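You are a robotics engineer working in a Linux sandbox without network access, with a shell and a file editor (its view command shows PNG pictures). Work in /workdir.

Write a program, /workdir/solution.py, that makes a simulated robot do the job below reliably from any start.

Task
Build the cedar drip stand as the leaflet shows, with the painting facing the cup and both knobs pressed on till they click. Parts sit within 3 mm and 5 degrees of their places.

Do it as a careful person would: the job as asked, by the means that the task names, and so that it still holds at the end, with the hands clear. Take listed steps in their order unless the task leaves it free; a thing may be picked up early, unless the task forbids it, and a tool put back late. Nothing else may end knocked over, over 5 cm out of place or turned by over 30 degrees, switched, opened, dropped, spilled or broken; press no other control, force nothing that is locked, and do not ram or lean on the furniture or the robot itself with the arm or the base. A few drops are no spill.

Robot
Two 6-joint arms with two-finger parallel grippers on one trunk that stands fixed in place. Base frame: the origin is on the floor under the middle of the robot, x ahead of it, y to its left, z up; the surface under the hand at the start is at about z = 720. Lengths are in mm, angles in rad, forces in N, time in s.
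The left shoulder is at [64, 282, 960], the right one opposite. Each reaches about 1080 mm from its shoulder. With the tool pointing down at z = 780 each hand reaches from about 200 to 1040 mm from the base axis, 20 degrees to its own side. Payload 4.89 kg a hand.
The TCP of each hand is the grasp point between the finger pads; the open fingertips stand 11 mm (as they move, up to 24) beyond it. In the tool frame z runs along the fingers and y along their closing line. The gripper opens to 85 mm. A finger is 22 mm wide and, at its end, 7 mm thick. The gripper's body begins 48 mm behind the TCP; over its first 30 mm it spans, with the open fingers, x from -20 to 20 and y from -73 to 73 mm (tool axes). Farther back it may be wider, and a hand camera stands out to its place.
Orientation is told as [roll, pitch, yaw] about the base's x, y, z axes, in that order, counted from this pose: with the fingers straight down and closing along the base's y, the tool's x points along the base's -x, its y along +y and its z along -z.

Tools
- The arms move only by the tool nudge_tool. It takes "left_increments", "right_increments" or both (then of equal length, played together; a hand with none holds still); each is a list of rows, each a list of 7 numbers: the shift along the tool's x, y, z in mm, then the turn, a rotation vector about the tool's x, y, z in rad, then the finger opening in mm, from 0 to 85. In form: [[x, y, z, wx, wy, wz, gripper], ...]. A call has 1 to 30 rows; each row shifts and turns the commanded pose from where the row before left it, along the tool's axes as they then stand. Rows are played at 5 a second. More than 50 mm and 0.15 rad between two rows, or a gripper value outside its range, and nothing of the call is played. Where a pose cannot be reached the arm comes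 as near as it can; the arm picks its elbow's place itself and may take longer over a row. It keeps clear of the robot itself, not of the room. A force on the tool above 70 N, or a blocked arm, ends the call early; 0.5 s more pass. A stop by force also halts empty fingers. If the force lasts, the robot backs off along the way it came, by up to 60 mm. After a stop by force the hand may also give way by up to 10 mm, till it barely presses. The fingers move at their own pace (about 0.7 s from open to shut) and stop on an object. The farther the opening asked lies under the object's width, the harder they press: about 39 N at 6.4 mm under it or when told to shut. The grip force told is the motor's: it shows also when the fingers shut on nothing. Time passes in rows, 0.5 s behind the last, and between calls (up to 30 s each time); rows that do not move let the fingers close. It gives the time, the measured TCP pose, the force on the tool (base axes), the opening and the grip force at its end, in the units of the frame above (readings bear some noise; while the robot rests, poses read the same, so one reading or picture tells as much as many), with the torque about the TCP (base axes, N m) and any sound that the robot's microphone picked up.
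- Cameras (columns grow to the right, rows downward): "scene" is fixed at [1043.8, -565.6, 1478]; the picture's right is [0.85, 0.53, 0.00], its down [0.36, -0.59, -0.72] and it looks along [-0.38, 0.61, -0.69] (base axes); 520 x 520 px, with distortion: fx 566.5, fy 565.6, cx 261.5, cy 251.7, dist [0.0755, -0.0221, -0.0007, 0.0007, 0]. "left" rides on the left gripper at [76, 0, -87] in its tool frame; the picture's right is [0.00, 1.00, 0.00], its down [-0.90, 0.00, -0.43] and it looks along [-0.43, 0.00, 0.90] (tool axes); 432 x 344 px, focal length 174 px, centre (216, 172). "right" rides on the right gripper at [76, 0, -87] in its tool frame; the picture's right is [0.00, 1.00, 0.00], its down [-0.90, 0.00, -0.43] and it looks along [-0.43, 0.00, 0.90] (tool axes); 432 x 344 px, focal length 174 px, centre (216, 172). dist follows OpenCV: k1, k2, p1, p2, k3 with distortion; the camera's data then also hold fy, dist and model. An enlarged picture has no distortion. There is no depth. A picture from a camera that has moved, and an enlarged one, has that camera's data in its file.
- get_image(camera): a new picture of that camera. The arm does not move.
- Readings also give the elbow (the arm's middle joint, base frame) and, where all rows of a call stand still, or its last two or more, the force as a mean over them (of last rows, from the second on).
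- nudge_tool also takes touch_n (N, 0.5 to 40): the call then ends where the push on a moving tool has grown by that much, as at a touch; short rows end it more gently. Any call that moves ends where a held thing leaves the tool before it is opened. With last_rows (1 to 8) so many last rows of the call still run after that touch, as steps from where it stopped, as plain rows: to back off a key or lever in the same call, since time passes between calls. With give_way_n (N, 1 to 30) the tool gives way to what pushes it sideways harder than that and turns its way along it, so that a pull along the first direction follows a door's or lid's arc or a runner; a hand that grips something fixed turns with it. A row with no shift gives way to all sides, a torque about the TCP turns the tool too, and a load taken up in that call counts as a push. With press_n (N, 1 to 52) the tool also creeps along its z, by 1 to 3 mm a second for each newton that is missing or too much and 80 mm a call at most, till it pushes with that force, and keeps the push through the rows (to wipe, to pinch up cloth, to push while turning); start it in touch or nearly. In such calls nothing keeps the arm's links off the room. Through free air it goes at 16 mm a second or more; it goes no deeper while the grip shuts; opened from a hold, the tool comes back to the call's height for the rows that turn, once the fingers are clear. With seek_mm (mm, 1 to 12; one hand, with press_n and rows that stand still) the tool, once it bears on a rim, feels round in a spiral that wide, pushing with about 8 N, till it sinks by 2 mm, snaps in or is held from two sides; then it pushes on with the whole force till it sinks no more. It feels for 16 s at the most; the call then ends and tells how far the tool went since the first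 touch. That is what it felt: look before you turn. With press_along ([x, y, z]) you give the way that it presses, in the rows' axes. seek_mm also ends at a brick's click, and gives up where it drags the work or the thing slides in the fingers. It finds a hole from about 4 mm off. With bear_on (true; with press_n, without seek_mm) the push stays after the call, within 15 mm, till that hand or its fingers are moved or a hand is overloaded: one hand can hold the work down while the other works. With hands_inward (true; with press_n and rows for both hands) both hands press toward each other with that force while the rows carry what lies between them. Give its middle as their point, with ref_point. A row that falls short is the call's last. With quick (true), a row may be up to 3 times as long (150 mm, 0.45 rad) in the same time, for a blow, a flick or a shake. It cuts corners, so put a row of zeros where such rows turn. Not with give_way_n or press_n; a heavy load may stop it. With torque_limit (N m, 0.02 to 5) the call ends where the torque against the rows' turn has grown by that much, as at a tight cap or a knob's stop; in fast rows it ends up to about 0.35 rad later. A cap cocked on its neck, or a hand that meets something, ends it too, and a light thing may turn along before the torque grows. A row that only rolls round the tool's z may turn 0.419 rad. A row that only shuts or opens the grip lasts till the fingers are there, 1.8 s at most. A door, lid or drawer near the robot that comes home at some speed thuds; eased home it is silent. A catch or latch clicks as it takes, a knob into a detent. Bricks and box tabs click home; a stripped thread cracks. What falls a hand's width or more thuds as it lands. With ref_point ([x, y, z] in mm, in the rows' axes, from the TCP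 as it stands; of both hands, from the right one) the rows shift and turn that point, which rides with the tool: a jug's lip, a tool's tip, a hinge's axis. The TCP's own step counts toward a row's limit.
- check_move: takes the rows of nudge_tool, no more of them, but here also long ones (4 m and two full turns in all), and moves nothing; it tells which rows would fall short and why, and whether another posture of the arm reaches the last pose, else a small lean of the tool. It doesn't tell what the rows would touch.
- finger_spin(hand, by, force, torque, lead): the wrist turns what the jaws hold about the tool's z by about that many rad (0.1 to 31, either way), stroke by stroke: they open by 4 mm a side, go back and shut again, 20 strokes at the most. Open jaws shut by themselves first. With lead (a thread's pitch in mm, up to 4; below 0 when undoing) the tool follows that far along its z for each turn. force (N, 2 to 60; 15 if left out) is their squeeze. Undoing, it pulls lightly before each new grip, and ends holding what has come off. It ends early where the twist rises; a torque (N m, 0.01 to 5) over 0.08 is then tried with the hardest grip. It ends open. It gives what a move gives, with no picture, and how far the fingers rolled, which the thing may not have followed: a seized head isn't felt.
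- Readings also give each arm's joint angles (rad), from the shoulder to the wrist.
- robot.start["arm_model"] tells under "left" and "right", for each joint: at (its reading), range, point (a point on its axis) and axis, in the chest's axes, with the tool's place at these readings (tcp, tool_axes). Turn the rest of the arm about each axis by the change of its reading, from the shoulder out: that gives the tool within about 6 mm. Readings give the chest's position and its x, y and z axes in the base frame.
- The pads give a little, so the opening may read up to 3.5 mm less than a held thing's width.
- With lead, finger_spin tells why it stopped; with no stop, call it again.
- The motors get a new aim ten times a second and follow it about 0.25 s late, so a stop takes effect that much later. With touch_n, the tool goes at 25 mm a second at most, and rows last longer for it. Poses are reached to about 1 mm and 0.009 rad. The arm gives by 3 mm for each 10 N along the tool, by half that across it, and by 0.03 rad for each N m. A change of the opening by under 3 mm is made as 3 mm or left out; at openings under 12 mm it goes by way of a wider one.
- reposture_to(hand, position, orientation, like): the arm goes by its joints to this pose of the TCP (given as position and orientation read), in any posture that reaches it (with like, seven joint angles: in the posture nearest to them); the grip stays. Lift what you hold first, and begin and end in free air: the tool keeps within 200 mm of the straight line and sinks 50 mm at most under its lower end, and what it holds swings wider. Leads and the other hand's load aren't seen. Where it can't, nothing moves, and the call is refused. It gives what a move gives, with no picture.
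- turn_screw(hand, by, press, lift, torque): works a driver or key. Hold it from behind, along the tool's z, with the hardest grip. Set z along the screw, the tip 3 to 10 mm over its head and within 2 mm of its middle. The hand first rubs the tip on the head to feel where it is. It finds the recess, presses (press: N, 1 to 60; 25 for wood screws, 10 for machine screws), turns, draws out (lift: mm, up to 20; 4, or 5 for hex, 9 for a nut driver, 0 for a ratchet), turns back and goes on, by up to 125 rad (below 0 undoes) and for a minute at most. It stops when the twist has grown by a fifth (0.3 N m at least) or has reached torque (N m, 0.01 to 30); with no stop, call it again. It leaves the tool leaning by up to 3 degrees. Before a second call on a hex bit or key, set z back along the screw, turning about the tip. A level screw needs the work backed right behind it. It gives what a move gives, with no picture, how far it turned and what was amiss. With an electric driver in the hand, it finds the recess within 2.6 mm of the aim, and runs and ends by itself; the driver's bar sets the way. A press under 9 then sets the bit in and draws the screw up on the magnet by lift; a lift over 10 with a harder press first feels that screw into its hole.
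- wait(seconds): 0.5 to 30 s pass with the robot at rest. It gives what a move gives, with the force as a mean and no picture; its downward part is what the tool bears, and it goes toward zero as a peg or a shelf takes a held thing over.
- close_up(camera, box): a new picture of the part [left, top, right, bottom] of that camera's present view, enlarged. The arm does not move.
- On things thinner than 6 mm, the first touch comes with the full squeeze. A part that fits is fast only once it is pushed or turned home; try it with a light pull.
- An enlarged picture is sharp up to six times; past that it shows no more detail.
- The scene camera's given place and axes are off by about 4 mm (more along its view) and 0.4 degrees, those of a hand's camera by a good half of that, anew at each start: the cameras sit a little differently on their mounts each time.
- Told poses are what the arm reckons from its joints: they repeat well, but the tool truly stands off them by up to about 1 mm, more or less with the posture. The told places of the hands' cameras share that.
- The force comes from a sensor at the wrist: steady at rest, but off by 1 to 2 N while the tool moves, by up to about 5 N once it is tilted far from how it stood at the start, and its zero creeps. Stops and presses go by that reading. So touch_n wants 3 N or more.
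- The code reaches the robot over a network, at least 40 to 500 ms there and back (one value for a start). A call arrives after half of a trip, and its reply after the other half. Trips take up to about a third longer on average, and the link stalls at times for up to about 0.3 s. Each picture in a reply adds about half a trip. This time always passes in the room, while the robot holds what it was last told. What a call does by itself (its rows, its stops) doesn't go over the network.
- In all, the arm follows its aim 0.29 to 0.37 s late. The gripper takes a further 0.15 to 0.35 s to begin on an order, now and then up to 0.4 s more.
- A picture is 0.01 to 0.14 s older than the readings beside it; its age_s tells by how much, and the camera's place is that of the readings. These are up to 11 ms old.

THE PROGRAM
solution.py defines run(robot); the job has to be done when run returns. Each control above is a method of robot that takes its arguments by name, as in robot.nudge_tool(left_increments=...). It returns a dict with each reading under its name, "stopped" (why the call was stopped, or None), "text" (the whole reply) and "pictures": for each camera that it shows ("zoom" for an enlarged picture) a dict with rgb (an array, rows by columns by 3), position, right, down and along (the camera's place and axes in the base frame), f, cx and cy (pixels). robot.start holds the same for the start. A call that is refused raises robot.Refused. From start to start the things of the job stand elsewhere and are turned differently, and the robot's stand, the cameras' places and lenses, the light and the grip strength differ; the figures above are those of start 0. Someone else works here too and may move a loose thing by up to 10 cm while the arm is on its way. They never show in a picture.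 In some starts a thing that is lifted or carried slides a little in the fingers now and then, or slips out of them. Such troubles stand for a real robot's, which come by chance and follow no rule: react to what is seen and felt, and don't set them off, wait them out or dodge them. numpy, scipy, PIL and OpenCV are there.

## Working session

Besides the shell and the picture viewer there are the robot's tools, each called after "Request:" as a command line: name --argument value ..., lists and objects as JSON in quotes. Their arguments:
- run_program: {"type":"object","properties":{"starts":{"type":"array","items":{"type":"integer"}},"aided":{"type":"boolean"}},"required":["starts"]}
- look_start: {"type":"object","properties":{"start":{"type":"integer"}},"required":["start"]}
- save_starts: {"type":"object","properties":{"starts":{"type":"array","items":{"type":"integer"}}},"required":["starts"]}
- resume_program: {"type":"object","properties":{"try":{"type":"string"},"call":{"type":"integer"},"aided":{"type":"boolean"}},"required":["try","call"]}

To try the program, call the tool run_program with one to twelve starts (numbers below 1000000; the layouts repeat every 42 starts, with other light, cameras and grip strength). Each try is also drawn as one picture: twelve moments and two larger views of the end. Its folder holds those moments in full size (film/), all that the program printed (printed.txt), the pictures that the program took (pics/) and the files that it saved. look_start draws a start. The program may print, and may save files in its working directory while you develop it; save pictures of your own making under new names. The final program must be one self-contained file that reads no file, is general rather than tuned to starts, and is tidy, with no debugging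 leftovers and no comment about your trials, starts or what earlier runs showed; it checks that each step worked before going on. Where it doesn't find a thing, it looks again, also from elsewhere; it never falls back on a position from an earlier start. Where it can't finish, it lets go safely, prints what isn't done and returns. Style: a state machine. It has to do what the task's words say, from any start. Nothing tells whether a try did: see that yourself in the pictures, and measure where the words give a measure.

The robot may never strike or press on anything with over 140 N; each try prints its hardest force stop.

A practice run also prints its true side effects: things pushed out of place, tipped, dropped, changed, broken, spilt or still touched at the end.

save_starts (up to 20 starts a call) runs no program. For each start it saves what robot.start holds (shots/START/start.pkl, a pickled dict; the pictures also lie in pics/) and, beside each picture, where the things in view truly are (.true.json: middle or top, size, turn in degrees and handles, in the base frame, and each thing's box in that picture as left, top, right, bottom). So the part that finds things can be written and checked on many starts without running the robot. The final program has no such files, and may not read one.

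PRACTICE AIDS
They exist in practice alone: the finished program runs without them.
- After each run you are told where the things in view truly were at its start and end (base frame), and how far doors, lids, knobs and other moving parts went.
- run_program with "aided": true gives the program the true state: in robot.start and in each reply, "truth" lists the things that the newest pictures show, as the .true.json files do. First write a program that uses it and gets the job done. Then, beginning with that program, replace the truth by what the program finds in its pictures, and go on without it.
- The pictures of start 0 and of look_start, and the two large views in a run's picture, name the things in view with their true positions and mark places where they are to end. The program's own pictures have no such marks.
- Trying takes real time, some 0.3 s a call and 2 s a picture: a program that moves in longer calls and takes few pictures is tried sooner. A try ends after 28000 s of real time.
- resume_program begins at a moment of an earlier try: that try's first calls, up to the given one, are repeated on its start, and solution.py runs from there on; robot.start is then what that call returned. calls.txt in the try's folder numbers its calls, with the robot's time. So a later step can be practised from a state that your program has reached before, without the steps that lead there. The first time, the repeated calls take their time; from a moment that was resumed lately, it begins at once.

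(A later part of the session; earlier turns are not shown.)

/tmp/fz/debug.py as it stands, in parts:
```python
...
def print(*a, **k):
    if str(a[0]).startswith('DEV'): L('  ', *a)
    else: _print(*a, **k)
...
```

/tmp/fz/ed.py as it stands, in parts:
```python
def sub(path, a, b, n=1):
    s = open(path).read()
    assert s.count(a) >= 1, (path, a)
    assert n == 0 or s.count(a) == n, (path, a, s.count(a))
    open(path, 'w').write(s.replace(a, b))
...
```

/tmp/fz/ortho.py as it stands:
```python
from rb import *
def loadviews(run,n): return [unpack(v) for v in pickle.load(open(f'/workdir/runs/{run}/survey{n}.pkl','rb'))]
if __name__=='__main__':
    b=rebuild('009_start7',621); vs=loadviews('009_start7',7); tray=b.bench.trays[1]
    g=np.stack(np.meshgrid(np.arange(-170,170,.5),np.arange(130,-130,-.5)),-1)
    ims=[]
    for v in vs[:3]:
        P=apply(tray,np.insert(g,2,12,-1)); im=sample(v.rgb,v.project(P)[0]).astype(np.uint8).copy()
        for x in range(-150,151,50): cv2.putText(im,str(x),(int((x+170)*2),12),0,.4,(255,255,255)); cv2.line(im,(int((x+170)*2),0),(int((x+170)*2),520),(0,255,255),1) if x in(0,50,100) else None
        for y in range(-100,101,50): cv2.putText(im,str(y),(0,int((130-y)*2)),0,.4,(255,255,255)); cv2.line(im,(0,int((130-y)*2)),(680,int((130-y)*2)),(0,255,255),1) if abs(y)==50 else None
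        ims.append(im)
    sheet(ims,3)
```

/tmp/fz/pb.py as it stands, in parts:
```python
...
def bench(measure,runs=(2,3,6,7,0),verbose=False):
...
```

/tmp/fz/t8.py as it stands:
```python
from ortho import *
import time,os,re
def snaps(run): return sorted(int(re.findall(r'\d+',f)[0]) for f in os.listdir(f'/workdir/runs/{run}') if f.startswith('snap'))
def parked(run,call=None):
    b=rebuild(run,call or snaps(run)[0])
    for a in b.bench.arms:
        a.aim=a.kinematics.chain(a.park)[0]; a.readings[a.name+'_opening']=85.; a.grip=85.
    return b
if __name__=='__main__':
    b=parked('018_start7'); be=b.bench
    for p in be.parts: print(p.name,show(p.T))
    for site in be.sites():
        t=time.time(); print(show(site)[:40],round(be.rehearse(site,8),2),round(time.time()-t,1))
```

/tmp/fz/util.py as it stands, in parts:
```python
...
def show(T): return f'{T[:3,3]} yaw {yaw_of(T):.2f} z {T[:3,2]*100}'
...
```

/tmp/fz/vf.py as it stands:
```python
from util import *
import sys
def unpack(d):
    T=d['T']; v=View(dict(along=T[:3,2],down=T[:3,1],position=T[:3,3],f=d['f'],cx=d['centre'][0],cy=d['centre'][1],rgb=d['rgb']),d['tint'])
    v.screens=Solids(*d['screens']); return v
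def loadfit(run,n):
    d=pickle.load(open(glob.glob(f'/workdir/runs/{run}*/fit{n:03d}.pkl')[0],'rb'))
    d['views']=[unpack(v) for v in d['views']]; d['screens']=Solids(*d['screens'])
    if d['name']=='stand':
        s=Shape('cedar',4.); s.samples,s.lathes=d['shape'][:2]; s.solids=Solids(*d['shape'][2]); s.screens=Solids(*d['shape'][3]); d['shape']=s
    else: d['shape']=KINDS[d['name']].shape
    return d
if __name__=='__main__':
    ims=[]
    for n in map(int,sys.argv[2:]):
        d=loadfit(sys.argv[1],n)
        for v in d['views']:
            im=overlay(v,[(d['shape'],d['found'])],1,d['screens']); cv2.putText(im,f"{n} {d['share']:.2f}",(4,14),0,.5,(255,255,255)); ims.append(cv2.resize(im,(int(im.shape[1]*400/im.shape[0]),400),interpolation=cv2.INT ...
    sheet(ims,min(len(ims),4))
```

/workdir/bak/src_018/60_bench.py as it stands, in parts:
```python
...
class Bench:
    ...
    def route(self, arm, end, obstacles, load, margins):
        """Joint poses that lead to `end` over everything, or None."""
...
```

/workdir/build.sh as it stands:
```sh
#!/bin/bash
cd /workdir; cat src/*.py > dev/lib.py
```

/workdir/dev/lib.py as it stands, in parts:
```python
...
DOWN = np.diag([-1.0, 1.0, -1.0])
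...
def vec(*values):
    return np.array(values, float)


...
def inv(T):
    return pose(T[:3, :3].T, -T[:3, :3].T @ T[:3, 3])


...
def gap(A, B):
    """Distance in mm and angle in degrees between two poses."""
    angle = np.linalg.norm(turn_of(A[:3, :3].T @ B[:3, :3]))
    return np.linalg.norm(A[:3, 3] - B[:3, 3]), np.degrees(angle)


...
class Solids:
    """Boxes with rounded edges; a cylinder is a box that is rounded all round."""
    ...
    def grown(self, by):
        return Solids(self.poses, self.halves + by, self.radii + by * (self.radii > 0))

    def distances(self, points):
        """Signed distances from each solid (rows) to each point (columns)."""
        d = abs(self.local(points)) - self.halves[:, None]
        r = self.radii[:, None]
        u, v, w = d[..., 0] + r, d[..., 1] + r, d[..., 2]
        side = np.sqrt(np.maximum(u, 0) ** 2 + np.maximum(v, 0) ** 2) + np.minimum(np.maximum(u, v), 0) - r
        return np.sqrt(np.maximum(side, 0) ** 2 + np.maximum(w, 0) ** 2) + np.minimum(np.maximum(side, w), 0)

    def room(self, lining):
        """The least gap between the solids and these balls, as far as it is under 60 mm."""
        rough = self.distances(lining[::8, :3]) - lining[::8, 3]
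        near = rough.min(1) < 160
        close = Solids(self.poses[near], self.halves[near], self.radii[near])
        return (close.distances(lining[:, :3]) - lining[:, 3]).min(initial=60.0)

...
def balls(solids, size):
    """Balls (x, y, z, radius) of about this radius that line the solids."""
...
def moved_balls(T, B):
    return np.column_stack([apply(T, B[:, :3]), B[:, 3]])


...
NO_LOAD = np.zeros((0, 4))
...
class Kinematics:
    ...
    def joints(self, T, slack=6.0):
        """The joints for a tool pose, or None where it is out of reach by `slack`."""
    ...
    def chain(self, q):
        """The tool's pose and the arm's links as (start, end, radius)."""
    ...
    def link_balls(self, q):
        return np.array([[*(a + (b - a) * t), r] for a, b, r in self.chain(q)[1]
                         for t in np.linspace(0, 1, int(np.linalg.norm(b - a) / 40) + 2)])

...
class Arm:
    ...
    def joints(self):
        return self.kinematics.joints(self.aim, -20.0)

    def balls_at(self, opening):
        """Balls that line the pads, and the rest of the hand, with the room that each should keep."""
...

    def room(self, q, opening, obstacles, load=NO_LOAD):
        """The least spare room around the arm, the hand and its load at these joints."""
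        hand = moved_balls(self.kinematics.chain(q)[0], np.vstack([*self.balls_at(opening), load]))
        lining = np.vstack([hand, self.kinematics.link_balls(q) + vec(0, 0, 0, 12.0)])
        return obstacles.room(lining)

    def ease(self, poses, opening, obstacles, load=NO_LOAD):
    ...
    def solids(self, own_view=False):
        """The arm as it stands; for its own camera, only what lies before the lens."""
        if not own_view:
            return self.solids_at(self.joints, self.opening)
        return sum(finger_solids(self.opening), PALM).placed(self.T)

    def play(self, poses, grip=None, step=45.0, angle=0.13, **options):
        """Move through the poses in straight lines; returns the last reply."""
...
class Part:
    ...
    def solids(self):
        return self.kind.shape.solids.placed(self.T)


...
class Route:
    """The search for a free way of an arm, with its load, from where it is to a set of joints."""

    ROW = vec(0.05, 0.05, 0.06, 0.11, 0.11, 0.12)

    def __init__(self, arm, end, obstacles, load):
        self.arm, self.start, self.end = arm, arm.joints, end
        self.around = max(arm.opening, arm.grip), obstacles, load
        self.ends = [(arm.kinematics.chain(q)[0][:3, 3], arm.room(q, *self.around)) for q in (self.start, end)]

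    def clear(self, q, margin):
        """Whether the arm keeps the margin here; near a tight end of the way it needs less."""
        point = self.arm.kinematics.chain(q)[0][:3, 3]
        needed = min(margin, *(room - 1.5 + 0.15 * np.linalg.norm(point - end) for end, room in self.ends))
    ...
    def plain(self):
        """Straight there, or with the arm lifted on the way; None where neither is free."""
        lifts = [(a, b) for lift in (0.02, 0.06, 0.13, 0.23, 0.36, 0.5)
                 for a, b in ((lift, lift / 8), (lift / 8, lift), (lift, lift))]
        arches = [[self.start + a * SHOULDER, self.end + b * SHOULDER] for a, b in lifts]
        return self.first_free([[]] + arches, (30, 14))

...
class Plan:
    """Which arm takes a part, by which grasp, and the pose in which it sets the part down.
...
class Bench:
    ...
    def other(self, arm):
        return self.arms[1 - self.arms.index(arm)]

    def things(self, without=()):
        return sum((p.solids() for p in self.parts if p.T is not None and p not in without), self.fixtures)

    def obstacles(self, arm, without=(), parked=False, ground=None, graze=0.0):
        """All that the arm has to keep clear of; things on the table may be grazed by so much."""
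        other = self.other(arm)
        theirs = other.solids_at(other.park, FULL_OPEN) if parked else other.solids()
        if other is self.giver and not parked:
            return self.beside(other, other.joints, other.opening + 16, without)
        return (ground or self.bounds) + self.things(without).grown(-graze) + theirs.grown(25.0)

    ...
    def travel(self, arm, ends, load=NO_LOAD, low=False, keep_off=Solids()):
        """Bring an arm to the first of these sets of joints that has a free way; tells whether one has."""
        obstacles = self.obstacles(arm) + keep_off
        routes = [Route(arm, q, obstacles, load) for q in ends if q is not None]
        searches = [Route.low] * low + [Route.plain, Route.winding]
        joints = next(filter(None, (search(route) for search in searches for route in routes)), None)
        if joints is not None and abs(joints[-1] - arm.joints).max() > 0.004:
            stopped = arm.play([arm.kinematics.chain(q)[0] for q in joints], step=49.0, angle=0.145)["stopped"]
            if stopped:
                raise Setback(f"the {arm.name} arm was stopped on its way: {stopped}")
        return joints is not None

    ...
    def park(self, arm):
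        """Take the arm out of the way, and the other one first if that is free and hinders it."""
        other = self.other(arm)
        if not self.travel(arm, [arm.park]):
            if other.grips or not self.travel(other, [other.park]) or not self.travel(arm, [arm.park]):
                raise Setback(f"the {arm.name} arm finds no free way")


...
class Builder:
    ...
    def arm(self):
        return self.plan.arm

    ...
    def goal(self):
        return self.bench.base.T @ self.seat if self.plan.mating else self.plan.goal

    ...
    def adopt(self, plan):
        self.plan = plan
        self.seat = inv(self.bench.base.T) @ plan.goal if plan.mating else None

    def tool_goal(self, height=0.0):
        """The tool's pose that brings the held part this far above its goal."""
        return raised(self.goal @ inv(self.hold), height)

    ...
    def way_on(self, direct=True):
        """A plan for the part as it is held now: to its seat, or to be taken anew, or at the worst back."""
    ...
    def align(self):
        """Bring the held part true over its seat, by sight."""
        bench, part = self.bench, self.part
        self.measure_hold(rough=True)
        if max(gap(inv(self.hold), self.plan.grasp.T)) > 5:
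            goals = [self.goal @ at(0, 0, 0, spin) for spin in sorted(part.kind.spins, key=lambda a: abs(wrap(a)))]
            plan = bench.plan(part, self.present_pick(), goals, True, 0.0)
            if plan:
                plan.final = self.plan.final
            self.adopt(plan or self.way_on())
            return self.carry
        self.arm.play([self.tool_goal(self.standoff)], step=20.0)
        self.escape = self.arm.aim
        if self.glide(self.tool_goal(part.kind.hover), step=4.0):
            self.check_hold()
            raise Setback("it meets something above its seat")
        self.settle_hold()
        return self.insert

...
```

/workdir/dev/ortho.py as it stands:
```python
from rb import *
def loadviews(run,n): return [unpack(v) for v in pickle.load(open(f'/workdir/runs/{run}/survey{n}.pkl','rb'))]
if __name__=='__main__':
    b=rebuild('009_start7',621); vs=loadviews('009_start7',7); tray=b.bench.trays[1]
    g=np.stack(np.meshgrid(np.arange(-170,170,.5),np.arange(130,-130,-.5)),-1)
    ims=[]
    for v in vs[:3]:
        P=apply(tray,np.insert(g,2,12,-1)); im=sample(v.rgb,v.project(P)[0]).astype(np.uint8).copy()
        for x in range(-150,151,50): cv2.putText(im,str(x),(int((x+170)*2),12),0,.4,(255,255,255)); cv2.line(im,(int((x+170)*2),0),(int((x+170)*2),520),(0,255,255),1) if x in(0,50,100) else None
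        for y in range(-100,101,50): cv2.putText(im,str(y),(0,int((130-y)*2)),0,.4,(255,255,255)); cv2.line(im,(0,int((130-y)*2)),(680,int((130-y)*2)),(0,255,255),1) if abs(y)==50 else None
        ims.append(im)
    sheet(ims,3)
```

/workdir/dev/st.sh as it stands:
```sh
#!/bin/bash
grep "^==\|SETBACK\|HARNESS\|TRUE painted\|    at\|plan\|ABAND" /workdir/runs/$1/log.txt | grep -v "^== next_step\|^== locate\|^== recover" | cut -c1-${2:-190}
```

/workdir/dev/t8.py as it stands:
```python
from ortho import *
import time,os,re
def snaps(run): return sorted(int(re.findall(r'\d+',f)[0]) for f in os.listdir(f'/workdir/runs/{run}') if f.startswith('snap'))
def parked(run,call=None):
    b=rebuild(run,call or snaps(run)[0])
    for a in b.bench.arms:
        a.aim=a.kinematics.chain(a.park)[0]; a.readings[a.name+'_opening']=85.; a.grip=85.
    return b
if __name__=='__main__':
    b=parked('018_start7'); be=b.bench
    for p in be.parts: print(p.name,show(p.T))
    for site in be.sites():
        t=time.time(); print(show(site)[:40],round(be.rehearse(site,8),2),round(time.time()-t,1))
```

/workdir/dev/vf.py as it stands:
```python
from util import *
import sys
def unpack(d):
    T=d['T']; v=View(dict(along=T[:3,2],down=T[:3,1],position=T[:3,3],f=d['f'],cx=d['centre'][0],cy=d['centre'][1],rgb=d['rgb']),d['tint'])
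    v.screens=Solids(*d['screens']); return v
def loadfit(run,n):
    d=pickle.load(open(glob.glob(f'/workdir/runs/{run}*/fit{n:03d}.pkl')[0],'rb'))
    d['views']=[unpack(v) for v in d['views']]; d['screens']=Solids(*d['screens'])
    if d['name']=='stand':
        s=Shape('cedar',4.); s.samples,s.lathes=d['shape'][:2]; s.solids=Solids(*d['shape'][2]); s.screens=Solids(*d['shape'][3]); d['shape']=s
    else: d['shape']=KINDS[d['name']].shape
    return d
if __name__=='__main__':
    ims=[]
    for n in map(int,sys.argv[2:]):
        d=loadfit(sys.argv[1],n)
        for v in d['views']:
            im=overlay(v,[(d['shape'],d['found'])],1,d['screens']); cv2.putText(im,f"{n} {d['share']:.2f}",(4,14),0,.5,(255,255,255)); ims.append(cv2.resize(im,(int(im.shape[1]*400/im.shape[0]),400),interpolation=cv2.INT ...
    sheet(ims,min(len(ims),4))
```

```bash
cd /workdir/dev; cat > /tmp/r1.py <<'EOF'
from t8 import *
import lib
run='039_start88'
b=parked(run,279); be=b.bench
f=pickle.load(open(f'/workdir/runs/{run}/fit140.pkl','rb'))
L,R=be.arms
for v in f['views']:
    for a in be.arms:
        T=v['T']@inv(a.mount); print(a.name,T[:3,3].round(1),T[:3,2].round(2))
L.aim=f['views'][0]['T']@inv(L.mount); R.aim=f['views'][1]['T']@inv(R.mount)
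for a in be.arms:
    a.readings[a.name+'_position']=a.aim[:3,3]; a.readings[a.name+'_orientation']=Rotation.from_matrix(a.aim[:3,:3]@DOWN.T).as_euler('xyz')
L.readings['left_opening']=24.4; L.grip=16
part=next(p for p in be.parts if p.name=='first knob'); b.part=part
b.hold=inv(L.aim)@f['found']
g=min(part.kind.grasps,key=lambda g:sum(gap(g.T,inv(b.hold))))
b.plan=Plan(L,g,None,0,True)
plan=b.way_on(); print(plan.mating,show(plan.goal)); b.adopt(plan)
part.T=None
load=moved_balls(b.hold,part.kind.balls)
end=L.kinematics.joints(b.tool_goal(b.standoff),0.0)
print(L.joints.round(2),end.round(2))
obs=be.obstacles(L)
r=Route(L,end,obs,load); print([round(x[1],1) for x in r.ends])
for s in (Route.plain,Route.winding,Route.winding,Route.winding):
    rows=s(r); print(s.__name__,None if rows is None else len(rows))
    if rows:
        for q in rows:
            T=L.kinematics.chain(q)[0]; print('  ',T[:3,3].round(),T[:3,2].round(2),round(L.room(q,24.4,be.things(),load),1),round(L.room(q,24.4,R.solids(),load),1))
        break
R.aim=R.kinematics.chain(R.park)[0]
r=Route(L,end,be.obstacles(L),load); rows=r.plain(); print('parked',rows and len(rows))
EOF
PYTHONPATH=.:$PYTHONPATH python /tmp/r1.py
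```

```text
left [745.4 -69.7 985.3] [ 0.53 -0.81 -0.26]
right [745.9 -67.9 989.1] [ 0.53 -0.81 -0.26]
left [ 758.7 -145.6 1045.8] [ 0.31  0.7  -0.64]
right [ 759.6 -145.2 1049.9] [ 0.31  0.7  -0.64]
False [ 644.04 -304.    739.2 ] yaw 90.00 z [99.76 -0.    6.98]
[-0.27  0.73  1.55  1.23 -0.7   0.23] [-0.65  0.29  0.44  0.1  -0.29 -0.79]
[np.float64(19.2), np.float64(-68.4)]
plain None
winding None
winding 21
   [752. -90. 970.] [ 0.49 -0.81 -0.31] -2.4 57.8
   [ 756. -111.  955.] [ 0.45 -0.82 -0.36] -14.1 55.9
   [ 758. -132.  940.] [ 0.41 -0.81 -0.41] -0.5 45.1
   [ 758. -152.  925.] [ 0.36 -0.81 -0.46] -6.8 42.5
   [ 755. -172.  910.] [ 0.32 -0.8  -0.51] -16.0 45.0
   [ 751. -192.  895.] [ 0.26 -0.79 -0.55] -17.6 31.9
   [ 744. -211.  881.] [ 0.21 -0.77 -0.6 ] -20.8 20.7
   [ 735. -229.  867.] [ 0.16 -0.76 -0.64] -25.5 14.1
   [ 724. -246.  854.] [ 0.1  -0.73 -0.67] -22.9 2.6
   [ 712. -263.  841.] [ 0.04 -0.71 -0.7 ] -19.7 -8.5
   [ 697. -278.  830.] [-0.02 -0.68 -0.73] -16.1 -17.9
   [ 681. -292.  818.] [-0.08 -0.65 -0.76] -17.9 -14.7
   [ 663. -305.  808.] [-0.14 -0.61 -0.78] -15.3 -2.2
   [ 643. -316.  799.] [-0.2  -0.57 -0.8 ] -15.7 10.7
   [ 622. -326.  790.] [-0.26 -0.53 -0.81] -12.8 1.3
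   [ 622. -326.  790.] [-0.26 -0.53 -0.81] -12.8 1.3
   [ 632. -322.  790.] [-0.23 -0.48 -0.84] -3.0 -9.1
   [ 641. -317.  790.] [-0.2  -0.44 -0.88] 6.4 -18.9
   [ 649. -311.  792.] [-0.17 -0.39 -0.91] 15.5 -27.4
   [ 658. -305.  794.] [-0.14 -0.34 -0.93] 22.5 -35.4
   [ 666. -297.  798.] [-0.1  -0.29 -0.95] 20.4 -43.4
parked 27
```

```bash
cd /workdir; sed -n '/^class Solids/,/^def /p' src/10_geometry.py; grep -n "Route\|\.room(" src/*.py | cut -c1-170; cat dev/ed.py
```

```text
class Solids:
    """Boxes with rounded edges; a cylinder is a box that is rounded all round."""

    def __init__(self, poses=(), halves=(), radii=()):
        self.poses = np.array(poses, float).reshape(-1, 4, 4)
        self.halves = np.array(halves, float).reshape(-1, 3)
        self.radii = np.array(radii, float).reshape(-1)

    @staticmethod
    def box(x, y, z, T=np.eye(4), radius=0.0):
        low, high = np.array([x, y, z], float).T
        return Solids([T @ pose(p=(low + high) / 2)], [abs(high - low) / 2], [radius])

    @staticmethod
    def cylinder(radius, z, T=np.eye(4)):
        return Solids.box((-radius, radius), (-radius, radius), z, T, radius)

    def __add__(self, other):
        return Solids(np.concatenate([self.poses, other.poses]),
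                      np.concatenate([self.halves, other.halves]),
                      np.concatenate([self.radii, other.radii]))

    def placed(self, T):
        return Solids(T @ self.poses, self.halves, self.radii)

    def local(self, points):
        offsets = np.einsum("bi,bij->bj", self.poses[:, :3, 3], self.poses[:, :3, :3])
        return points @ self.poses[:, :3, :3] - offsets[:, None]

    def grown(self, by):
        return Solids(self.poses, self.halves + by, self.radii + by * (self.radii > 0))

    def distances(self, points):
        """Signed distances from each solid (rows) to each point (columns)."""
        d = abs(self.local(points)) - self.halves[:, None]
        r = self.radii[:, None]
        u, v, w = d[..., 0] + r, d[..., 1] + r, d[..., 2]
        side = np.sqrt(np.maximum(u, 0) ** 2 + np.maximum(v, 0) ** 2) + np.minimum(np.maximum(u, v), 0) - r
        return np.sqrt(np.maximum(side, 0) ** 2 + np.maximum(w, 0) ** 2) + np.minimum(np.maximum(side, w), 0)

    def room(self, lining):
        """The least gap between the solids and these balls, as far as it is under 60 mm."""
        rough = self.distances(lining[::8, :3]) - lining[::8, 3]
        near = rough.min(1) < 160
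        close = Solids(self.poses[near], self.halves[near], self.radii[near])
        return (close.distances(lining[:, :3]) - lining[:, 3]).min(initial=60.0)

    def hide(self, eye, points, grow=0.0):
        """Which of the points the solids hide from the eye."""
        return (self.hits(eye, points, grow) < 1).any(0)

    def hits(self, eye, points, grow=0.0):
        """After what share of the way from the eye to each point (columns) each solid (rows) is met."""
        start = self.local(eye[None])
        way = self.local(points) - start
        way[abs(way) < 1e-6] = 1e-6
        half = np.maximum(self.halves + grow, 0.05)[:, None]
        a, b = (-half - start) / way, (half - start) / way
        enter, leave = np.minimum(a, b).max(2), np.maximum(a, b).min(2)
        round_ = self.radii > 0
        if round_.any():
            s, w = start[round_, :, :2], way[round_, :, :2]
            ww, sw = (w * w).sum(2), (s * w).sum(2)
            room = sw * sw - ww * ((s * s).sum(2) - half[round_, :, 0] ** 2)
            root = np.sqrt(np.maximum(room, 0))
            enter[round_] = np.maximum(enter[round_], (-sw - root) / ww)
            leave[round_] = np.minimum(leave[round_], (-sw + root) / ww)
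        return np.where((enter < leave) & (leave > 0), enter, np.inf)


def balls(solids, size):
src/40_arm.py:183:        return obstacles.room(lining)
src/40_arm.py:192:            room = min(room, self.room(q, opening, obstacles, load))
src/60_bench.py:9:class Route:
src/60_bench.py:17:        self.ends = [(arm.kinematics.chain(q)[0][:3, 3], arm.room(q, *self.around)) for q in (self.start, end)]
src/60_bench.py:23:        return point[0] > 300 and self.arm.room(q, *self.around) > needed
src/60_bench.py:201:        if cost == np.inf or part.kind.shape.solids.room(moved_balls(grasp.T, arm.balls_at(grasp.width)[1])) < -3.2:
src/60_bench.py:341:            return (T for T in poses if around.room(moved_balls(raised(T, 3), kind.balls)) > 2)
src/60_bench.py:396:            untried = [g for g in untried if hand.room(moved_balls(g.T, np.vstack(taker.balls_at(g.opening)))) > 8]
src/60_bench.py:437:        total = sum(1.0 for part in self.small_parts() if part.solids().room(lining) < 55)
src/60_bench.py:463:        routes = [Route(arm, q, obstacles, load) for q in ends if q is not None]
src/60_bench.py:464:        searches = [Route.low] * low + [Route.plain, Route.winding]
src/60_bench.py:474:        if opening is not None and arm.room(arm.joints, opening, self.obstacles(arm)) < 5:
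src/65_lever.py:91:    least = min(around.room(lining), 2.0) - 0.3
src/65_lever.py:96:        if new and all(around.room(lining + (*shift, 0)) > least for shift in track[::-1]):
src/70_lookout.py:65:                if q is not None and arm.room(q, FULL_OPEN, bench.obstacles(arm)) > 10 and bench.travel(arm, [q]):
src/70_lookout.py:122:            found += [pair for pair in traces if others.room(moved_balls(pair[1], kind.balls[::3])) > -22][:14]
src/70_lookout.py:221:                if cost < least and arm.room(q, arm.opening, obstacles) > 18:
src/80_builder.py:135:            starts = [self.arm.T @ hold for hold in holds if kind.shape.solids.placed(hold).room(PAD_BALLS) < 4]
def sub(path, a, b, n=1):
    s = open(path).read()
    assert s.count(a) >= 1, (path, a)
    assert n == 0 or s.count(a) == n, (path, a, s.count(a))
    open(path, 'w').write(s.replace(a, b))
G, S, V, A, P, B, K, U = ['/workdir/src/' + f for f in '10_geometry.py 20_shapes.py 30_vision.py 40_arm.py 50_parts.py 60_bench.py 70_lookout.py 80_builder.py'.split()]
```

```bash
cd /workdir/dev; cat > /tmp/e1.py <<'EOF'
from ed import *
sub(G,'''        return Solids(self.poses, self.halves + by, self.radii + by * (self.radii > 0))
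''','''        return Solids(self.poses, self.halves + np.reshape(by, (-1, 1)), self.radii + by * (self.radii > 0))
''')
sub(G,'''    def room(self, lining):
        """The least gap between the solids and these balls, as far as it is under 60 mm."""
        rough = self.distances(lining[::8, :3]) - lining[::8, 3]
        near = rough.min(1) < 160
        close = Solids(self.poses[near], self.halves[near], self.radii[near])
        return (close.distances(lining[:, :3]) - lining[:, 3]).min(initial=60.0)
''','''    def gaps(self, lining):
        """For each solid, the least gap between it and these balls."""
        return (self.distances(lining[:, :3]) - lining[:, 3]).min(1)

    def room(self, lining):
        """The least gap between the solids and these balls, as far as it is under 60 mm."""
        near = self.gaps(lining[::8]) < 160
        return Solids(self.poses[near], self.halves[near], self.radii[near]).gaps(lining).min(initial=60.0)
''')
sub(A,'''    def room(self, q, opening, obstacles, load=NO_LOAD):
        """The least spare room around the arm, the hand and its load at these joints."""
        hand = moved_balls(self.kinematics.chain(q)[0], np.vstack([*self.balls_at(opening), load]))
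        lining = np.vstack([hand, self.kinematics.link_balls(q) + vec(0, 0, 0, 12.0)])
        return obstacles.room(lining)
''','''    def lining(self, q, opening, load):
        """Balls that line the arm, the hand and its load at these joints."""
        hand = moved_balls(self.kinematics.chain(q)[0], np.vstack([*self.balls_at(opening), load]))
        return np.vstack([hand, self.kinematics.link_balls(q) + vec(0, 0, 0, 12.0)])

    def room(self, q, opening, obstacles, load=NO_LOAD):
        return obstacles.room(self.lining(q, opening, load))
''')
sub(B,'''    """The search for a free way of an arm, with its load, from where it is to a set of joints."""
''','''    """The search for a free way of an arm, with its load, from where it is to a set of joints.

    An obstacle that the arm overlaps at either end counts as that much smaller; `overlap` is the worst at the goal.
    """
''')
sub(B,'''        self.around = max(arm.opening, arm.grip), obstacles, load
''','''        opening = max(arm.opening, arm.grip)
        gaps = np.array([obstacles.gaps(arm.lining(q, opening, load)) for q in (self.start, end)])
        self.around, self.overlap = (opening, obstacles.grown(gaps.min(0, initial=0.0)), load), -gaps[1].min()
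''')
sub(B,'''        joints = next(filter(None, (search(route) for search in searches for route in routes)), None)
''','''        found = (search(route) for search in searches for route in routes if route.overlap < 12)
        joints = next(filter(None, found), None)
''')
sub(U,'''            self.adopt(plan or self.way_on())
            return self.carry
        self.arm.play([self.tool_goal(self.standoff)], step=20.0)''','''            self.adopt(plan or self.way_on())
            if gap(self.arm.T, self.tool_goal(self.standoff))[0] > 30:
                bench.park(bench.other(self.arm))
            return self.carry
        self.arm.play([self.tool_goal(self.standoff)], step=20.0)''')
EOF
PYTHONPATH=.:$PYTHONPATH python /tmp/e1.py; cd ..; ./build.sh; cd dev; PYTHONPATH=.:$PYTHONPATH python /tmp/r1.py | tail -25; grep -c "finds no free way" ../runs/03[5-9]*/log.txt | grep -v ":0"
```

```text
left [745.4 -69.7 985.3] [ 0.53 -0.81 -0.26]
right [745.9 -67.9 989.1] [ 0.53 -0.81 -0.26]
left [ 758.7 -145.6 1045.8] [ 0.31  0.7  -0.64]
right [ 759.6 -145.2 1049.9] [ 0.31  0.7  -0.64]
False [ 644.04 -304.    739.2 ] yaw 90.00 z [99.76 -0.    6.98]
[-0.27  0.73  1.55  1.23 -0.7   0.23] [-0.65  0.29  0.44  0.1  -0.29 -0.79]
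[np.float64(19.2), np.float64(0.0)]
plain None
winding None
winding None
winding None
parked 27
../runs/038_start40/log.txt:3
../runs/038_start78/log.txt:1
```

```bash
cd /workdir/dev; ./st.sh 039_start120 190 | grep -B6 -A8 "in the way" | head -40; grep -n "in the way" ../runs/039_start120/log.txt | head -2
```

```text
== choose_way [first knob] call 57 cpu 198
    plan left cost 6.79 final False mating False grasp [ 0. 14. 30.] z [-0.   -0.77 -0.64] x [-0.   -0.64  0.77] goal [660. 176. 728.] yaw -75.0 z [0. 0. 1.]
== grasp [first knob] call 57 cpu 203
== lift [first knob] call 65 cpu 203
== carry [first knob] call 67 cpu 204
== set_down [first knob] call 68 cpu 205
!! SETBACK something is in the way where it is to be set down
== carry [first knob] call 90 cpu 207
== set_down [first knob] call 91 cpu 207
== release [first knob] call 94 cpu 207
    at [ 725.6 -117.9  739.1] yaw -1.7 z [-0. -0.  1.]
== choose_way [base] call 118 cpu 218
    plan left cost 0.00 final True mating False grasp [  0. -24.  20.] z [ 0.  0. -1.] x [-1.  0.  0.] goal [ 719.4 -114.3  740. ] yaw -140.0 z [0. 0. 1.]
== grasp [base] call 118 cpu 218
== lift [base] call 125 cpu 218
118:!! SETBACK something is in the way where it is to be set down
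```

```bash
cd /workdir/dev; n=$(grep -n "in the way" ../runs/039_start120/log.txt | head -1 | cut -d: -f1); sed -n "$((n-32)),$((n+2))p" ../runs/039_start120/log.txt | sed 's/ stopped in row \([0-9]*\).*/ STOP\1/; s/  */ /g' | cut -c1-140
```

```text
 fit#27 knob views 1 share 0.54 n 54 moved [ 0.48 2.04 -0.21] [ 0.32 -0.18 0. ] 0.0s
 fit#28 knob views 1 share 0.57 n 30 moved [-0.9 3.53 -0.4 ] [-6.84 0.4 -0.02] 0.1s
 fit#29 knob views 1 share 0.63 n 61 moved [ 0.36 -1.36 0.45] [14.46 -0.1 -0.01] 0.3s
== carry [first knob] call 67 cpu 204
 68 t=380.9 nudge l n=20 p=[674.6 181. 791.7] F=[ 0.6 -1.3 -3. ] o=24.5 
== set_down [first knob] call 68 cpu 205
 fit#30 knob views 1 share 0.35 n 66 moved [ 2.66 -1.82 0.62] [-0.26 -0.28 0. ] 0.0s
 fit#31 knob views 1 share 0.66 n 53 moved [-0.17 -4.15 1.63] [-2.12 0.1 0. ] 0.1s
 70 t=383.1 nudge l n=1 {'touch_n': 5.0} p=[678.4 181.6 791.3] F=[ 0.2 -1.3 -2.6] o=24.5 
 DEV short 35.6
 71 t=386.8 nudge l n=17 {'touch_n': 4.0} p=[678.4 181.5 763. ] F=[ 0.3 -1.4 -2.7] o=24.5 STOP14
 DEV short 7.3
 72 t=389.0 nudge l n=5 {'touch_n': 5.0} p=[679.6 181.2 790.3] F=[-0.1 -1.3 -3.2] o=24.5 
 DEV short 34.6
 73 t=392.8 nudge l n=17 {'touch_n': 4.0} p=[680.2 181.2 762.7] F=[ 0.1 -1.3 -2.9] o=24.5 STOP14
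 DEV short 6.9
 74 t=394.0 nudge l n=5 {'touch_n': 5.0} p=[680.5 181.3 762.6] F=[ 0.6 -1.2 -2.9] o=24.5 STOP1
 DEV short 6.8
 75 t=395.4 nudge l n=6 {'touch_n': 4.0} p=[680.4 181.2 762.6] F=[ 0.3 -1.4 -1.9] o=24.5 STOP2
 DEV short 6.8
 76 t=396.6 nudge l n=5 {'touch_n': 5.0} p=[680.6 181.3 762.8] F=[ 0. -0.5 -1.8] o=24.5 STOP1
 DEV short 7.0
 77 t=397.8 nudge l n=6 {'touch_n': 4.0} p=[680.6 181.3 763.1] F=[-0.2 -1.4 -1.2] o=24.5 STOP1
 DEV short 7.3
 78 t=398.9 nudge l n=5 {'touch_n': 5.0} p=[680.8 181.2 763.1] F=[ 0. -0.7 -0.9] o=24.5 STOP1
 DEV short 7.3
 79 t=400.1 nudge l n=6 {'touch_n': 4.0} p=[680.9 181.1 762.8] F=[ 0.4 -1.4 -1.7] o=24.5 STOP1
 DEV short 6.9
 80 t=401.3 nudge l n=5 {'touch_n': 5.0} p=[680.6 181.2 763.2] F=[-0.2 -1.6 -1.1] o=24.5 STOP1
 DEV short 7.4
 81 t=402.5 nudge l n=6 {'touch_n': 4.0} p=[680.5 181.1 762.6] F=[-1.6 -1.7 -1.6] o=24.5 STOP1
 DEV short 6.8
!! SETBACK something is in the way where it is to be set down
== recover [first knob] call 81 cpu 206
 82 t=404.4 nudge l n=4 p=[674.6 180.5 792. ] F=[ 0.2 -1.3 -3.1] o=24.5 
```

```bash
cd /workdir/dev; PYTHONPATH=.:$PYTHONPATH python vf.py 039_start120 29 31 32 33 >/dev/null; n=$(grep -n "in the way" ../runs/039_start120/log.txt | head -1 | cut -d: -f1); sed -n "$((n+3)),$((n+26))p" ../runs/039_start120/log.txt | sed 's/ stopped in row \([0-9]*\).*/ STOP\1/; s/  */ /g' | cut -c1-140
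```

```text
 83 t=405.7 nudge r n=1 p=[ 449.9 -524.7 1189.6] F=[ 1.2 -0.1 -0.4] o=85.2 
 84 t=408.4 nudge r n=8 p=[ 587.3 -423.7 1074.3] F=[ 0.2 -1.5 -0.7] o=85.2 
 86 t=413.8 nudge r n=17 p=[ 817.5 -333. 1074.9] F=[ 1.4 -1.3 -0.9] o=85.2 
 88 t=417.1 nudge r n=8 p=[ 756.8 -63.4 1074.7] F=[ 0.2 -1.4 -0.7] o=85.2 
 90 t=423.4 nudge r n=22 p=[ 450.4 -525.3 1190.1] F=[ 1.5 -0.4 -0.1] o=85.2 
== carry [first knob] call 90 cpu 207
 91 t=428.8 nudge l n=15 p=[670.1 278.4 782.8] F=[ 2.1 -2.4 -2.5] o=24.5 
== set_down [first knob] call 91 cpu 207
 fit#32 knob views 1 share 0.85 n 56 moved [ 0.26 0.14 -0.01] [-0.06 -0.01 0. ] 0.0s
 fit#33 knob views 1 share 0.85 n 56 moved [0.23 0.28 0.12] [-0.26 -0.07 -0. ] 0.1s
 93 t=431.0 nudge l n=1 {'touch_n': 5.0} p=[670.8 279.5 782.8] F=[ 1.8 -2. -2.3] o=24.5 
 DEV short 35.1
 94 t=435.0 nudge l n=17 {'touch_n': 4.0} p=[670.8 279.4 751.6] F=[ 1.5 -2.2 -1.2] o=24.5 STOP15
 DEV short 3.9
== release [first knob] call 94 cpu 207
 95 t=436.8 nudge l n=1 p=[670.8 279.4 751.6] F=[ 2. -2. -2.2] o=40.0 
 96 t=438.8 nudge l n=5 p=[694.4 237.2 777.4] F=[ 2.2 -1.9 -2.5] o=40.0 
== recover [first knob] call 96 cpu 207
 97 t=446.3 nudge l n=30 p=[ 461.3 523.3 1185.6] F=[ 0.8 -0.1 -1.3] o=40.0 
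 98 t=447.6 nudge l n=1 p=[ 449.8 525.3 1188.9] F=[ 0.4 0.6 -1.3] o=40.0 
 99 t=449.7 nudge l n=1 p=[ 449.9 525.1 1188.9] F=[ 0.5 0.5 -1.1] o=85.2 
 100 t=451.1 nudge r n=1 p=[ 450.5 -524.8 1190.3] F=[ 0.7 -1. -0.8] o=85.2 
 101 t=454.0 nudge l n=9 p=[ 603.1 399.5 1074.5] F=[ 0.1 0.5 -1. ] o=85.2 
 103 t=459.9 nudge l n=19 p=[ 832.6 309.3 1075.9] F=[ 0.5 0.3 -1.3] o=85.2 
```

View /workdir/pics/m.png

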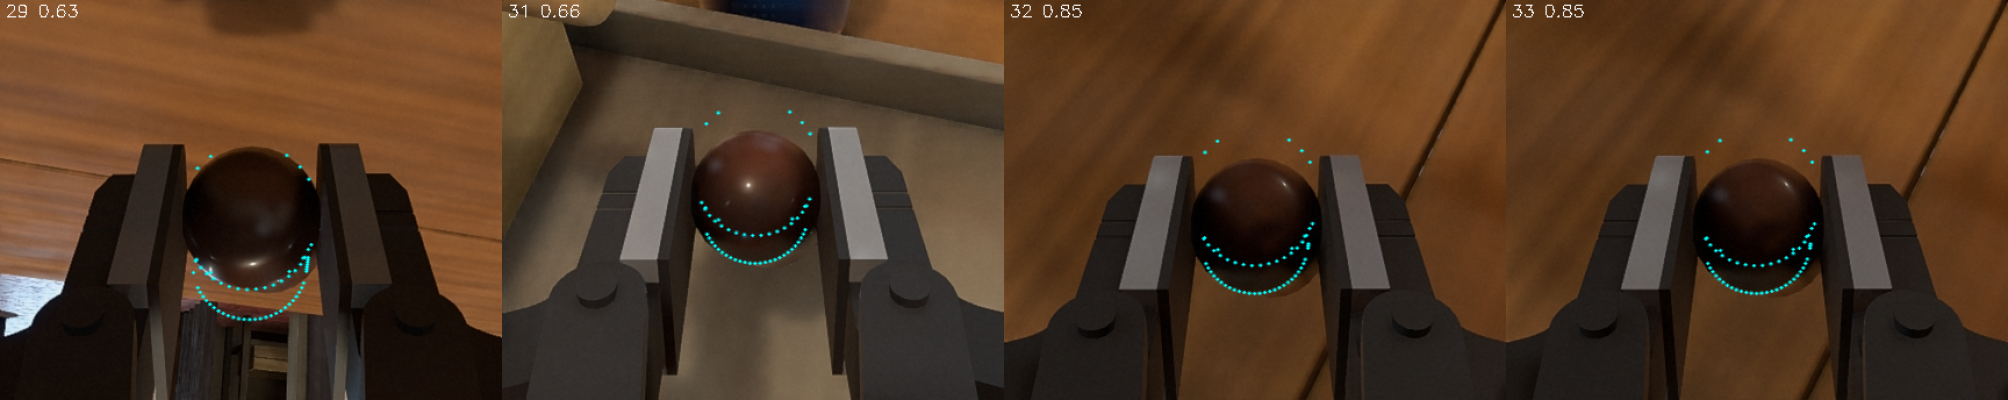

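```bash
cd /workdir; cat src/20_shapes.py
```

```text
# ---------------------------------------------------------------- shapes

class Shape:
    """A thing's edges, for the pictures, and its solids, for occlusion and clearance.

    An edge sample holds a point, its tangent, the normal of the face that it borders
    and the direction from the edge into that face. At least the share `least` of the
    samples has to show in a picture for the thing to count as seen.
    """

    def __init__(self, material, step, least=0.42):
        self.material, self.step, self.least = material, step, least
        self.samples = np.zeros((0, 4, 3))
        self.lathes, self.hoops = [], []
        self.solids = Solids()
        self.screens = Solids()

    def add(self, points, tangents, normals, inwards):
        parts = np.broadcast_arrays(points, tangents, normals, inwards)
        self.samples = np.concatenate([self.samples, np.stack(parts, 1)])

    def line(self, a, b, normal, inward, step=None):
        a, b = np.asarray(a, float), np.asarray(b, float)
        n = max(2, int(np.linalg.norm(b - a) / (step or self.step)))
        self.add(a + np.outer((np.arange(n) + 0.7) / (n + 0.4), b - a), unit(b - a), normal, inward)

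    def face(self, corners, normal, hole=False, step=None, end_step=None):
        corners = np.asarray(corners, float)
        for a, b in zip(corners, np.roll(corners, -1, 0)):
            inward = unit(np.cross(normal, b - a))
            if (inward @ (corners.mean(0) - a) < 0) != hole:
                inward = -inward
            self.line(a, b, normal, inward, end_step if end_step and a[2] == b[2] else step)

    def rectangle(self, x, y, z, normal=EZ, **options):
        corners = [(x[0], y[0], z), (x[1], y[0], z), (x[1], y[1], z), (x[0], y[1], z)]
        self.face(corners, normal, **options)

    def block(self, x, y, z, bevel=0.0, without=(), solid=True, **options):
        """A box; `without` names faces to leave out, as (axis, side)."""
        spans = np.array([x, y, z], float) + vec(bevel, -bevel)
        for axis, side in itertools.product(range(3), range(2)):
            if (axis, side) not in without:
                corners = np.full((4, 3), spans[axis, side])
                corners[:, (axis + 1) % 3] = spans[(axis + 1) % 3, [0, 1, 1, 0]]
                corners[:, (axis + 2) % 3] = spans[(axis + 2) % 3, [0, 0, 1, 1]]
                self.face(corners, np.eye(3)[axis] * (2 * side - 1), **options)
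        if solid:
            self.solid(Solids.box(x, y, z))

    def circle(self, radius, z, normal, inward, T=np.eye(4), step=None):
        """A circle about T's z axis; normal and inward are given as (radial, axial)."""
        n = max(12, int(2 * np.pi * radius / (step or self.step)))
        angles = np.arange(n) * 2 * np.pi / n
        out = np.column_stack([np.cos(angles), np.sin(angles), np.zeros(n)]) @ T[:3, :3].T
        axis = T[:3, 2]
        self.add(T[:3, 3] + radius * out + z * axis, np.cross(axis, out),
                 unit(normal[0] * out + normal[1] * axis), unit(inward[0] * out + inward[1] * axis))

    def lathe(self, profile, T=np.eye(4), step=None):
        """A turned surface, from (radius, z) points that run upward; it shows its contour."""
        profile = np.asarray(profile, float)
        rows = []
        for a, b in zip(profile, profile[1:]):
            n = max(1, int(round(np.linalg.norm(b - a) / (step or self.step))))
            along = unit(b - a)
            rows += [[*(a + (b - a) * (i + 0.5) / n), along[1], -along[0]] for i in range(n)]
        self.lathes.append((T, np.array(rows)))

    def solid(self, solids, screen=True):
        self.solids += solids
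        if screen:
            self.screens += solids

    def join(self, other, T):
        """Add another shape's edges and solids, placed at T."""
        samples = other.samples @ T[:3, :3].T
        samples[:, 0] += T[:3, 3]
        self.samples = np.concatenate([self.samples, samples])
        self.lathes += [(T @ own, rows) for own, rows in other.lathes]
        self.solids += other.solids.placed(T)
        self.screens += other.screens.placed(T)

    def contours(self, eye):
        found = []
        for T, rows in self.lathes:
            e = apply(inv(T), eye)
            r, z, nr, nz = rows.T
            cosine = (nr * r + nz * (z - e[2])) / (nr * np.hypot(e[0], e[1]) + 1e-9)
            keep = abs(cosine) < 0.98
            for side in (1, -1):
                angle = np.arctan2(e[1], e[0]) + side * np.arccos(cosine[keep])
                out = np.column_stack([np.cos(angle), np.sin(angle), 0 * angle])
                points = out * r[keep, None] + np.outer(z[keep], EZ)
                normals = out * nr[keep, None] + np.outer(nz[keep], EZ)
                sight = unit(e - points)
                rest = np.stack([np.cross(sight, normals), sight, -normals], 1) @ T[:3, :3].T
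                found.append(np.concatenate([apply(T, points)[:, None], rest], 1))
        for radius, z, thickness in self.hoops:
            out = np.array([(np.cos(angle), np.sin(angle), 0) for angle in np.arange(0, 2 * np.pi, self.step / radius)])
            tangents, sight = np.cross(EZ, out), unit(eye - radius * out - z * EZ)
            side = unit(np.cross(tangents, sight)) * np.sign(eye[2] - z)
            found.append(np.stack([radius * out + z * EZ + thickness * side, tangents, sight, -side], 1))
        return found

    def outline(self, eye):
        """The edge samples that can be seen from the eye, given in the shape's own frame."""
        samples = np.concatenate([self.samples] + self.contours(eye))
        samples = samples[(unit(eye - samples[:, 0]) * samples[:, 2]).sum(1) > 0.07]
        return samples[~self.screens.hide(eye, samples[:, 0] + 0.3 * samples[:, 3], -0.8)]


POST_X, POST_Y, CUP_Y = 62.0, 20.0, -24.0
BASE_HEIGHT, RING_HEIGHT, RING_RADIUS = 20.0, 4.0, 31.0
POST_LENGTH, TENON_LENGTH, PIN_LENGTH = 160.0, 18.5, 27.0
TOP_THICKNESS, SOCK_HOLE_RADIUS = 14.0, 33.0
PANEL_HEIGHT, CUP_HEIGHT, SOCK_DEPTH = 120.0, 58.0, 78.0
KNOB_HEIGHT, BALL_RADIUS = 32.0, 11.7
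TABLE, TRAY_HEIGHT, HOLDER_HEIGHT = 720.0, 8.0, 90.0
HANDLE = pose(frame(-EY, EZ), (0, 0, 6.8))
SHEET = pose(about(EY, -30.0))


def make_base():
    """Origin in the middle of the top face; the mortises lie toward +y, the back."""
    s = Shape("cedar", 4.0)
    s.block((-85, 85), (-70, 70), (-BASE_HEIGHT, 0), without=[(2, 0)])
    for x in (-POST_X, POST_X):
        s.rectangle((x - 7.4, x + 7.4), (POST_Y - 12.4, POST_Y + 12.4), 0, hole=True, step=1.5)
    ring = at(0, CUP_Y, 0)
    s.circle(RING_RADIUS, RING_HEIGHT, (0, 1), (-1, 0), ring)
    s.circle(RING_RADIUS - 4.4, RING_HEIGHT, (0, 1), (1, 0), ring)
    s.solid(Solids.cylinder(RING_RADIUS, (0, RING_HEIGHT), ring), screen=False)
    return s


def make_post():
    """Origin in the middle of the lower shoulder, z up to the pin, the groove toward +x."""
    s = Shape("cedar", 5.0)
    body, tip = (0, POST_LENGTH), POST_LENGTH + PIN_LENGTH
    s.block((-12, 6), (-20, 20), body, bevel=0.3, end_step=1.5, without=[(0, 1)])
    s.block((6, 12), (-20, -4), body, bevel=0.3, end_step=1.5, without=[(0, 0)])
    s.block((6, 12), (4, 20), body, bevel=0.3, end_step=1.5, without=[(0, 0)])
    s.block((-7, 7), (-12, 12), (1.7 - TENON_LENGTH, 0), step=1.2, without=[(2, 1), (2, 0)], solid=False)
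    s.rectangle((-5.3, 5.3), (-10.3, 10.3), -TENON_LENGTH, -EZ, step=1.5)
    s.solid(Solids.box((-7, 7), (-12, 12), (-TENON_LENGTH, 0)))
    s.lathe([(5, POST_LENGTH), (5, tip - 1.7)], step=1.2)
    s.circle(3.3, tip, (0, 1), (-1, 0), step=1.2)
    s.circle(5, tip - 1.7, (1, 1), (-1, 1), step=1.2)
    s.solid(Solids.cylinder(5, (POST_LENGTH, tip)))
    return s


def make_panel():
    """Origin in the middle of the lower edge; the painting, leaves within a border, faces -y."""
    s = Shape("any", 3.0, 0.55)
    s.block((-55, 55), (-3, 3), (0, PANEL_HEIGHT), bevel=0.15)
    for inset in (3.8, 5.3):
        x, low, high = 55 - inset, inset, PANEL_HEIGHT - inset
        s.face([(-x, -3, low), (x, -3, low), (x, -3, high), (-x, -3, high)], -EY, step=6.0)
    leaf = [(13, 0, 0), (5, 0, 5.2), (-5, 0, 5.2), (-13, 0, 0), (-5, 0, -5.2), (5, 0, -5.2)]
    for x, z, slope in ((-35.4, 52.4, 96), (-12.4, 61, 97), (10.6, 77.4, 101), (31.7, 96, 96),
                        (-22.7, 26.7, 136), (2.5, 33.4, 135), (24.4, 49.7, 136)):
        s.face(apply(pose(about(EY, -slope), (x, -3, z)), leaf), -EY, step=4.0)
    return s


def make_cup():
    """Origin in the middle of the foot."""
    s = Shape("any", 2.0, 0.65)
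    s.lathe([(24.9, 3.5), (27.6, CUP_HEIGHT - 2)])
    s.circle(28.4, CUP_HEIGHT, (0.5, 1), (-1, 0))
    s.circle(25.1, CUP_HEIGHT, (0, 1), (1, 0))
    s.circle(24.7, 2.3, (1, -0.05), (0, 1))
    s.solid(Solids.cylinder(26, (0, CUP_HEIGHT / 2)) + Solids.cylinder(28, (CUP_HEIGHT / 2, CUP_HEIGHT)), False)
    return s


def make_top():
    """Origin in the middle of the underside; the pin holes lie toward +y."""
    s = Shape("cedar", 4.0)
    z, r = (0, TOP_THICKNESS), SOCK_HOLE_RADIUS
    s.block((-85, 85), (-70, 70), z, solid=False)
    for level, up in zip(z, (-1, 1)):
        s.circle(r - 0.1, level, (0, up), (1, 0), at(0, CUP_Y, 0), 3.0)
        for x in (-POST_X, POST_X):
            s.circle(5.2, level, (0, up), (1, 0), at(x, POST_Y, 0), 1.0)
    s.solid(Solids.box((-85, -r), (-70, 70), z) + Solids.box((r, 85), (-70, 70), z)
            + Solids.box((-r, r), (CUP_Y + r, 70), z) + Solids.box((-r, r), (-70, CUP_Y - r), z))
    return s


def make_knob():
    """Origin in the mouth of the bore, z toward the ball."""
    s = Shape("dim", 1.0, 0.58)
    angles = rad(np.arange(-25, 90, 5.0))
    s.lathe([(10.9, 0), (10.9, 14)])
    s.lathe(np.column_stack([BALL_RADIUS * np.cos(angles), KNOB_HEIGHT + BALL_RADIUS * (np.sin(angles) - 1)]))
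    s.circle(10.9, 0, (1, 0), (0, 1))
    s.circle(10.9, 0, (0, -1), (-1, 0))
    s.circle(4.9, 0, (0, -1), (1, 0))
    s.circle(10.9, 14, (1, 0), (0, -1), step=1.5)
    s.solid(Solids.cylinder(12, (0, KNOB_HEIGHT)), screen=False)
    s.screens += Solids.cylinder(11, (0, 25))
    return s


def make_sock():
    """Origin under the middle of the ring, the handle toward -y."""
    s = Shape("any", 2.0, 0.5)
    s.hoops.append((34.5, 3.3, 3.3))
    s.lathe([(8, -75), (13.4, -65), (17.4, -55), (29, -4)], step=3.0)
    s.lathe([(7, 51), (7, 85)], HANDLE, 0.8)
    s.circle(6, 88.3, (1, 0), (0, -1), HANDLE, 1.0)
    s.solid(Solids.cylinder(38, (0, 6)) + Solids.cylinder(7, (46, 88), HANDLE) + Solids.cylinder(28, (-26, 0))
            + Solids.cylinder(22, (-52, -26)) + Solids.cylinder(15, (-SOCK_DEPTH, -52)), screen=False)
    s.screens += Solids.cylinder(37, (1, 4.2)) + Solids.cylinder(23, (-28, 1)) + Solids.cylinder(17, (-55, -28))
    return s


def make_tray():
    """Origin in the middle of the top face; the lip is at the -x end."""
    s = Shape("grey", 8.0, 0.35)
    s.block((-155, 155), (-120, 120), (-TRAY_HEIGHT, 0), without=[(2, 0), (0, 0)])
    s.block((-155, -147), (-120, 120), (0, 22), without=[(2, 0)])
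    return s


def make_leaflet():
    """Origin in the middle of the sheet's foot; it faces +x and leans back on its prop."""
    s = Shape("any", 8.0)
    s.face(apply(SHEET, [(0, -210, 0), (0, 210, 0), (0, 210, 302), (0, -210, 302)]), SHEET[:3, 0])
    s.solid(Solids.box((-4, 5), (-210, 210), (0, 304), SHEET))
    s.solid(Solids.box((-195, -70), (-210, 210), (0, 130)), screen=False)
    return s


def make_bowl():
    """The white collecting cup, which is only to be kept clear of."""
    s = Shape("any", 4.0, 0.55)
    s.circle(50, 50, (0, 1), (-1, 0))
    s.solid(Solids.cylinder(52, (0, 50)))
    return s


BASE, POST, PANEL, CUP = make_base(), make_post(), make_panel(), make_cup()
TOP, KNOB, SOCK = make_top(), make_knob(), make_sock()
TRAY, LEAFLET, BOWL = make_tray(), make_leaflet(), make_bowl()
```

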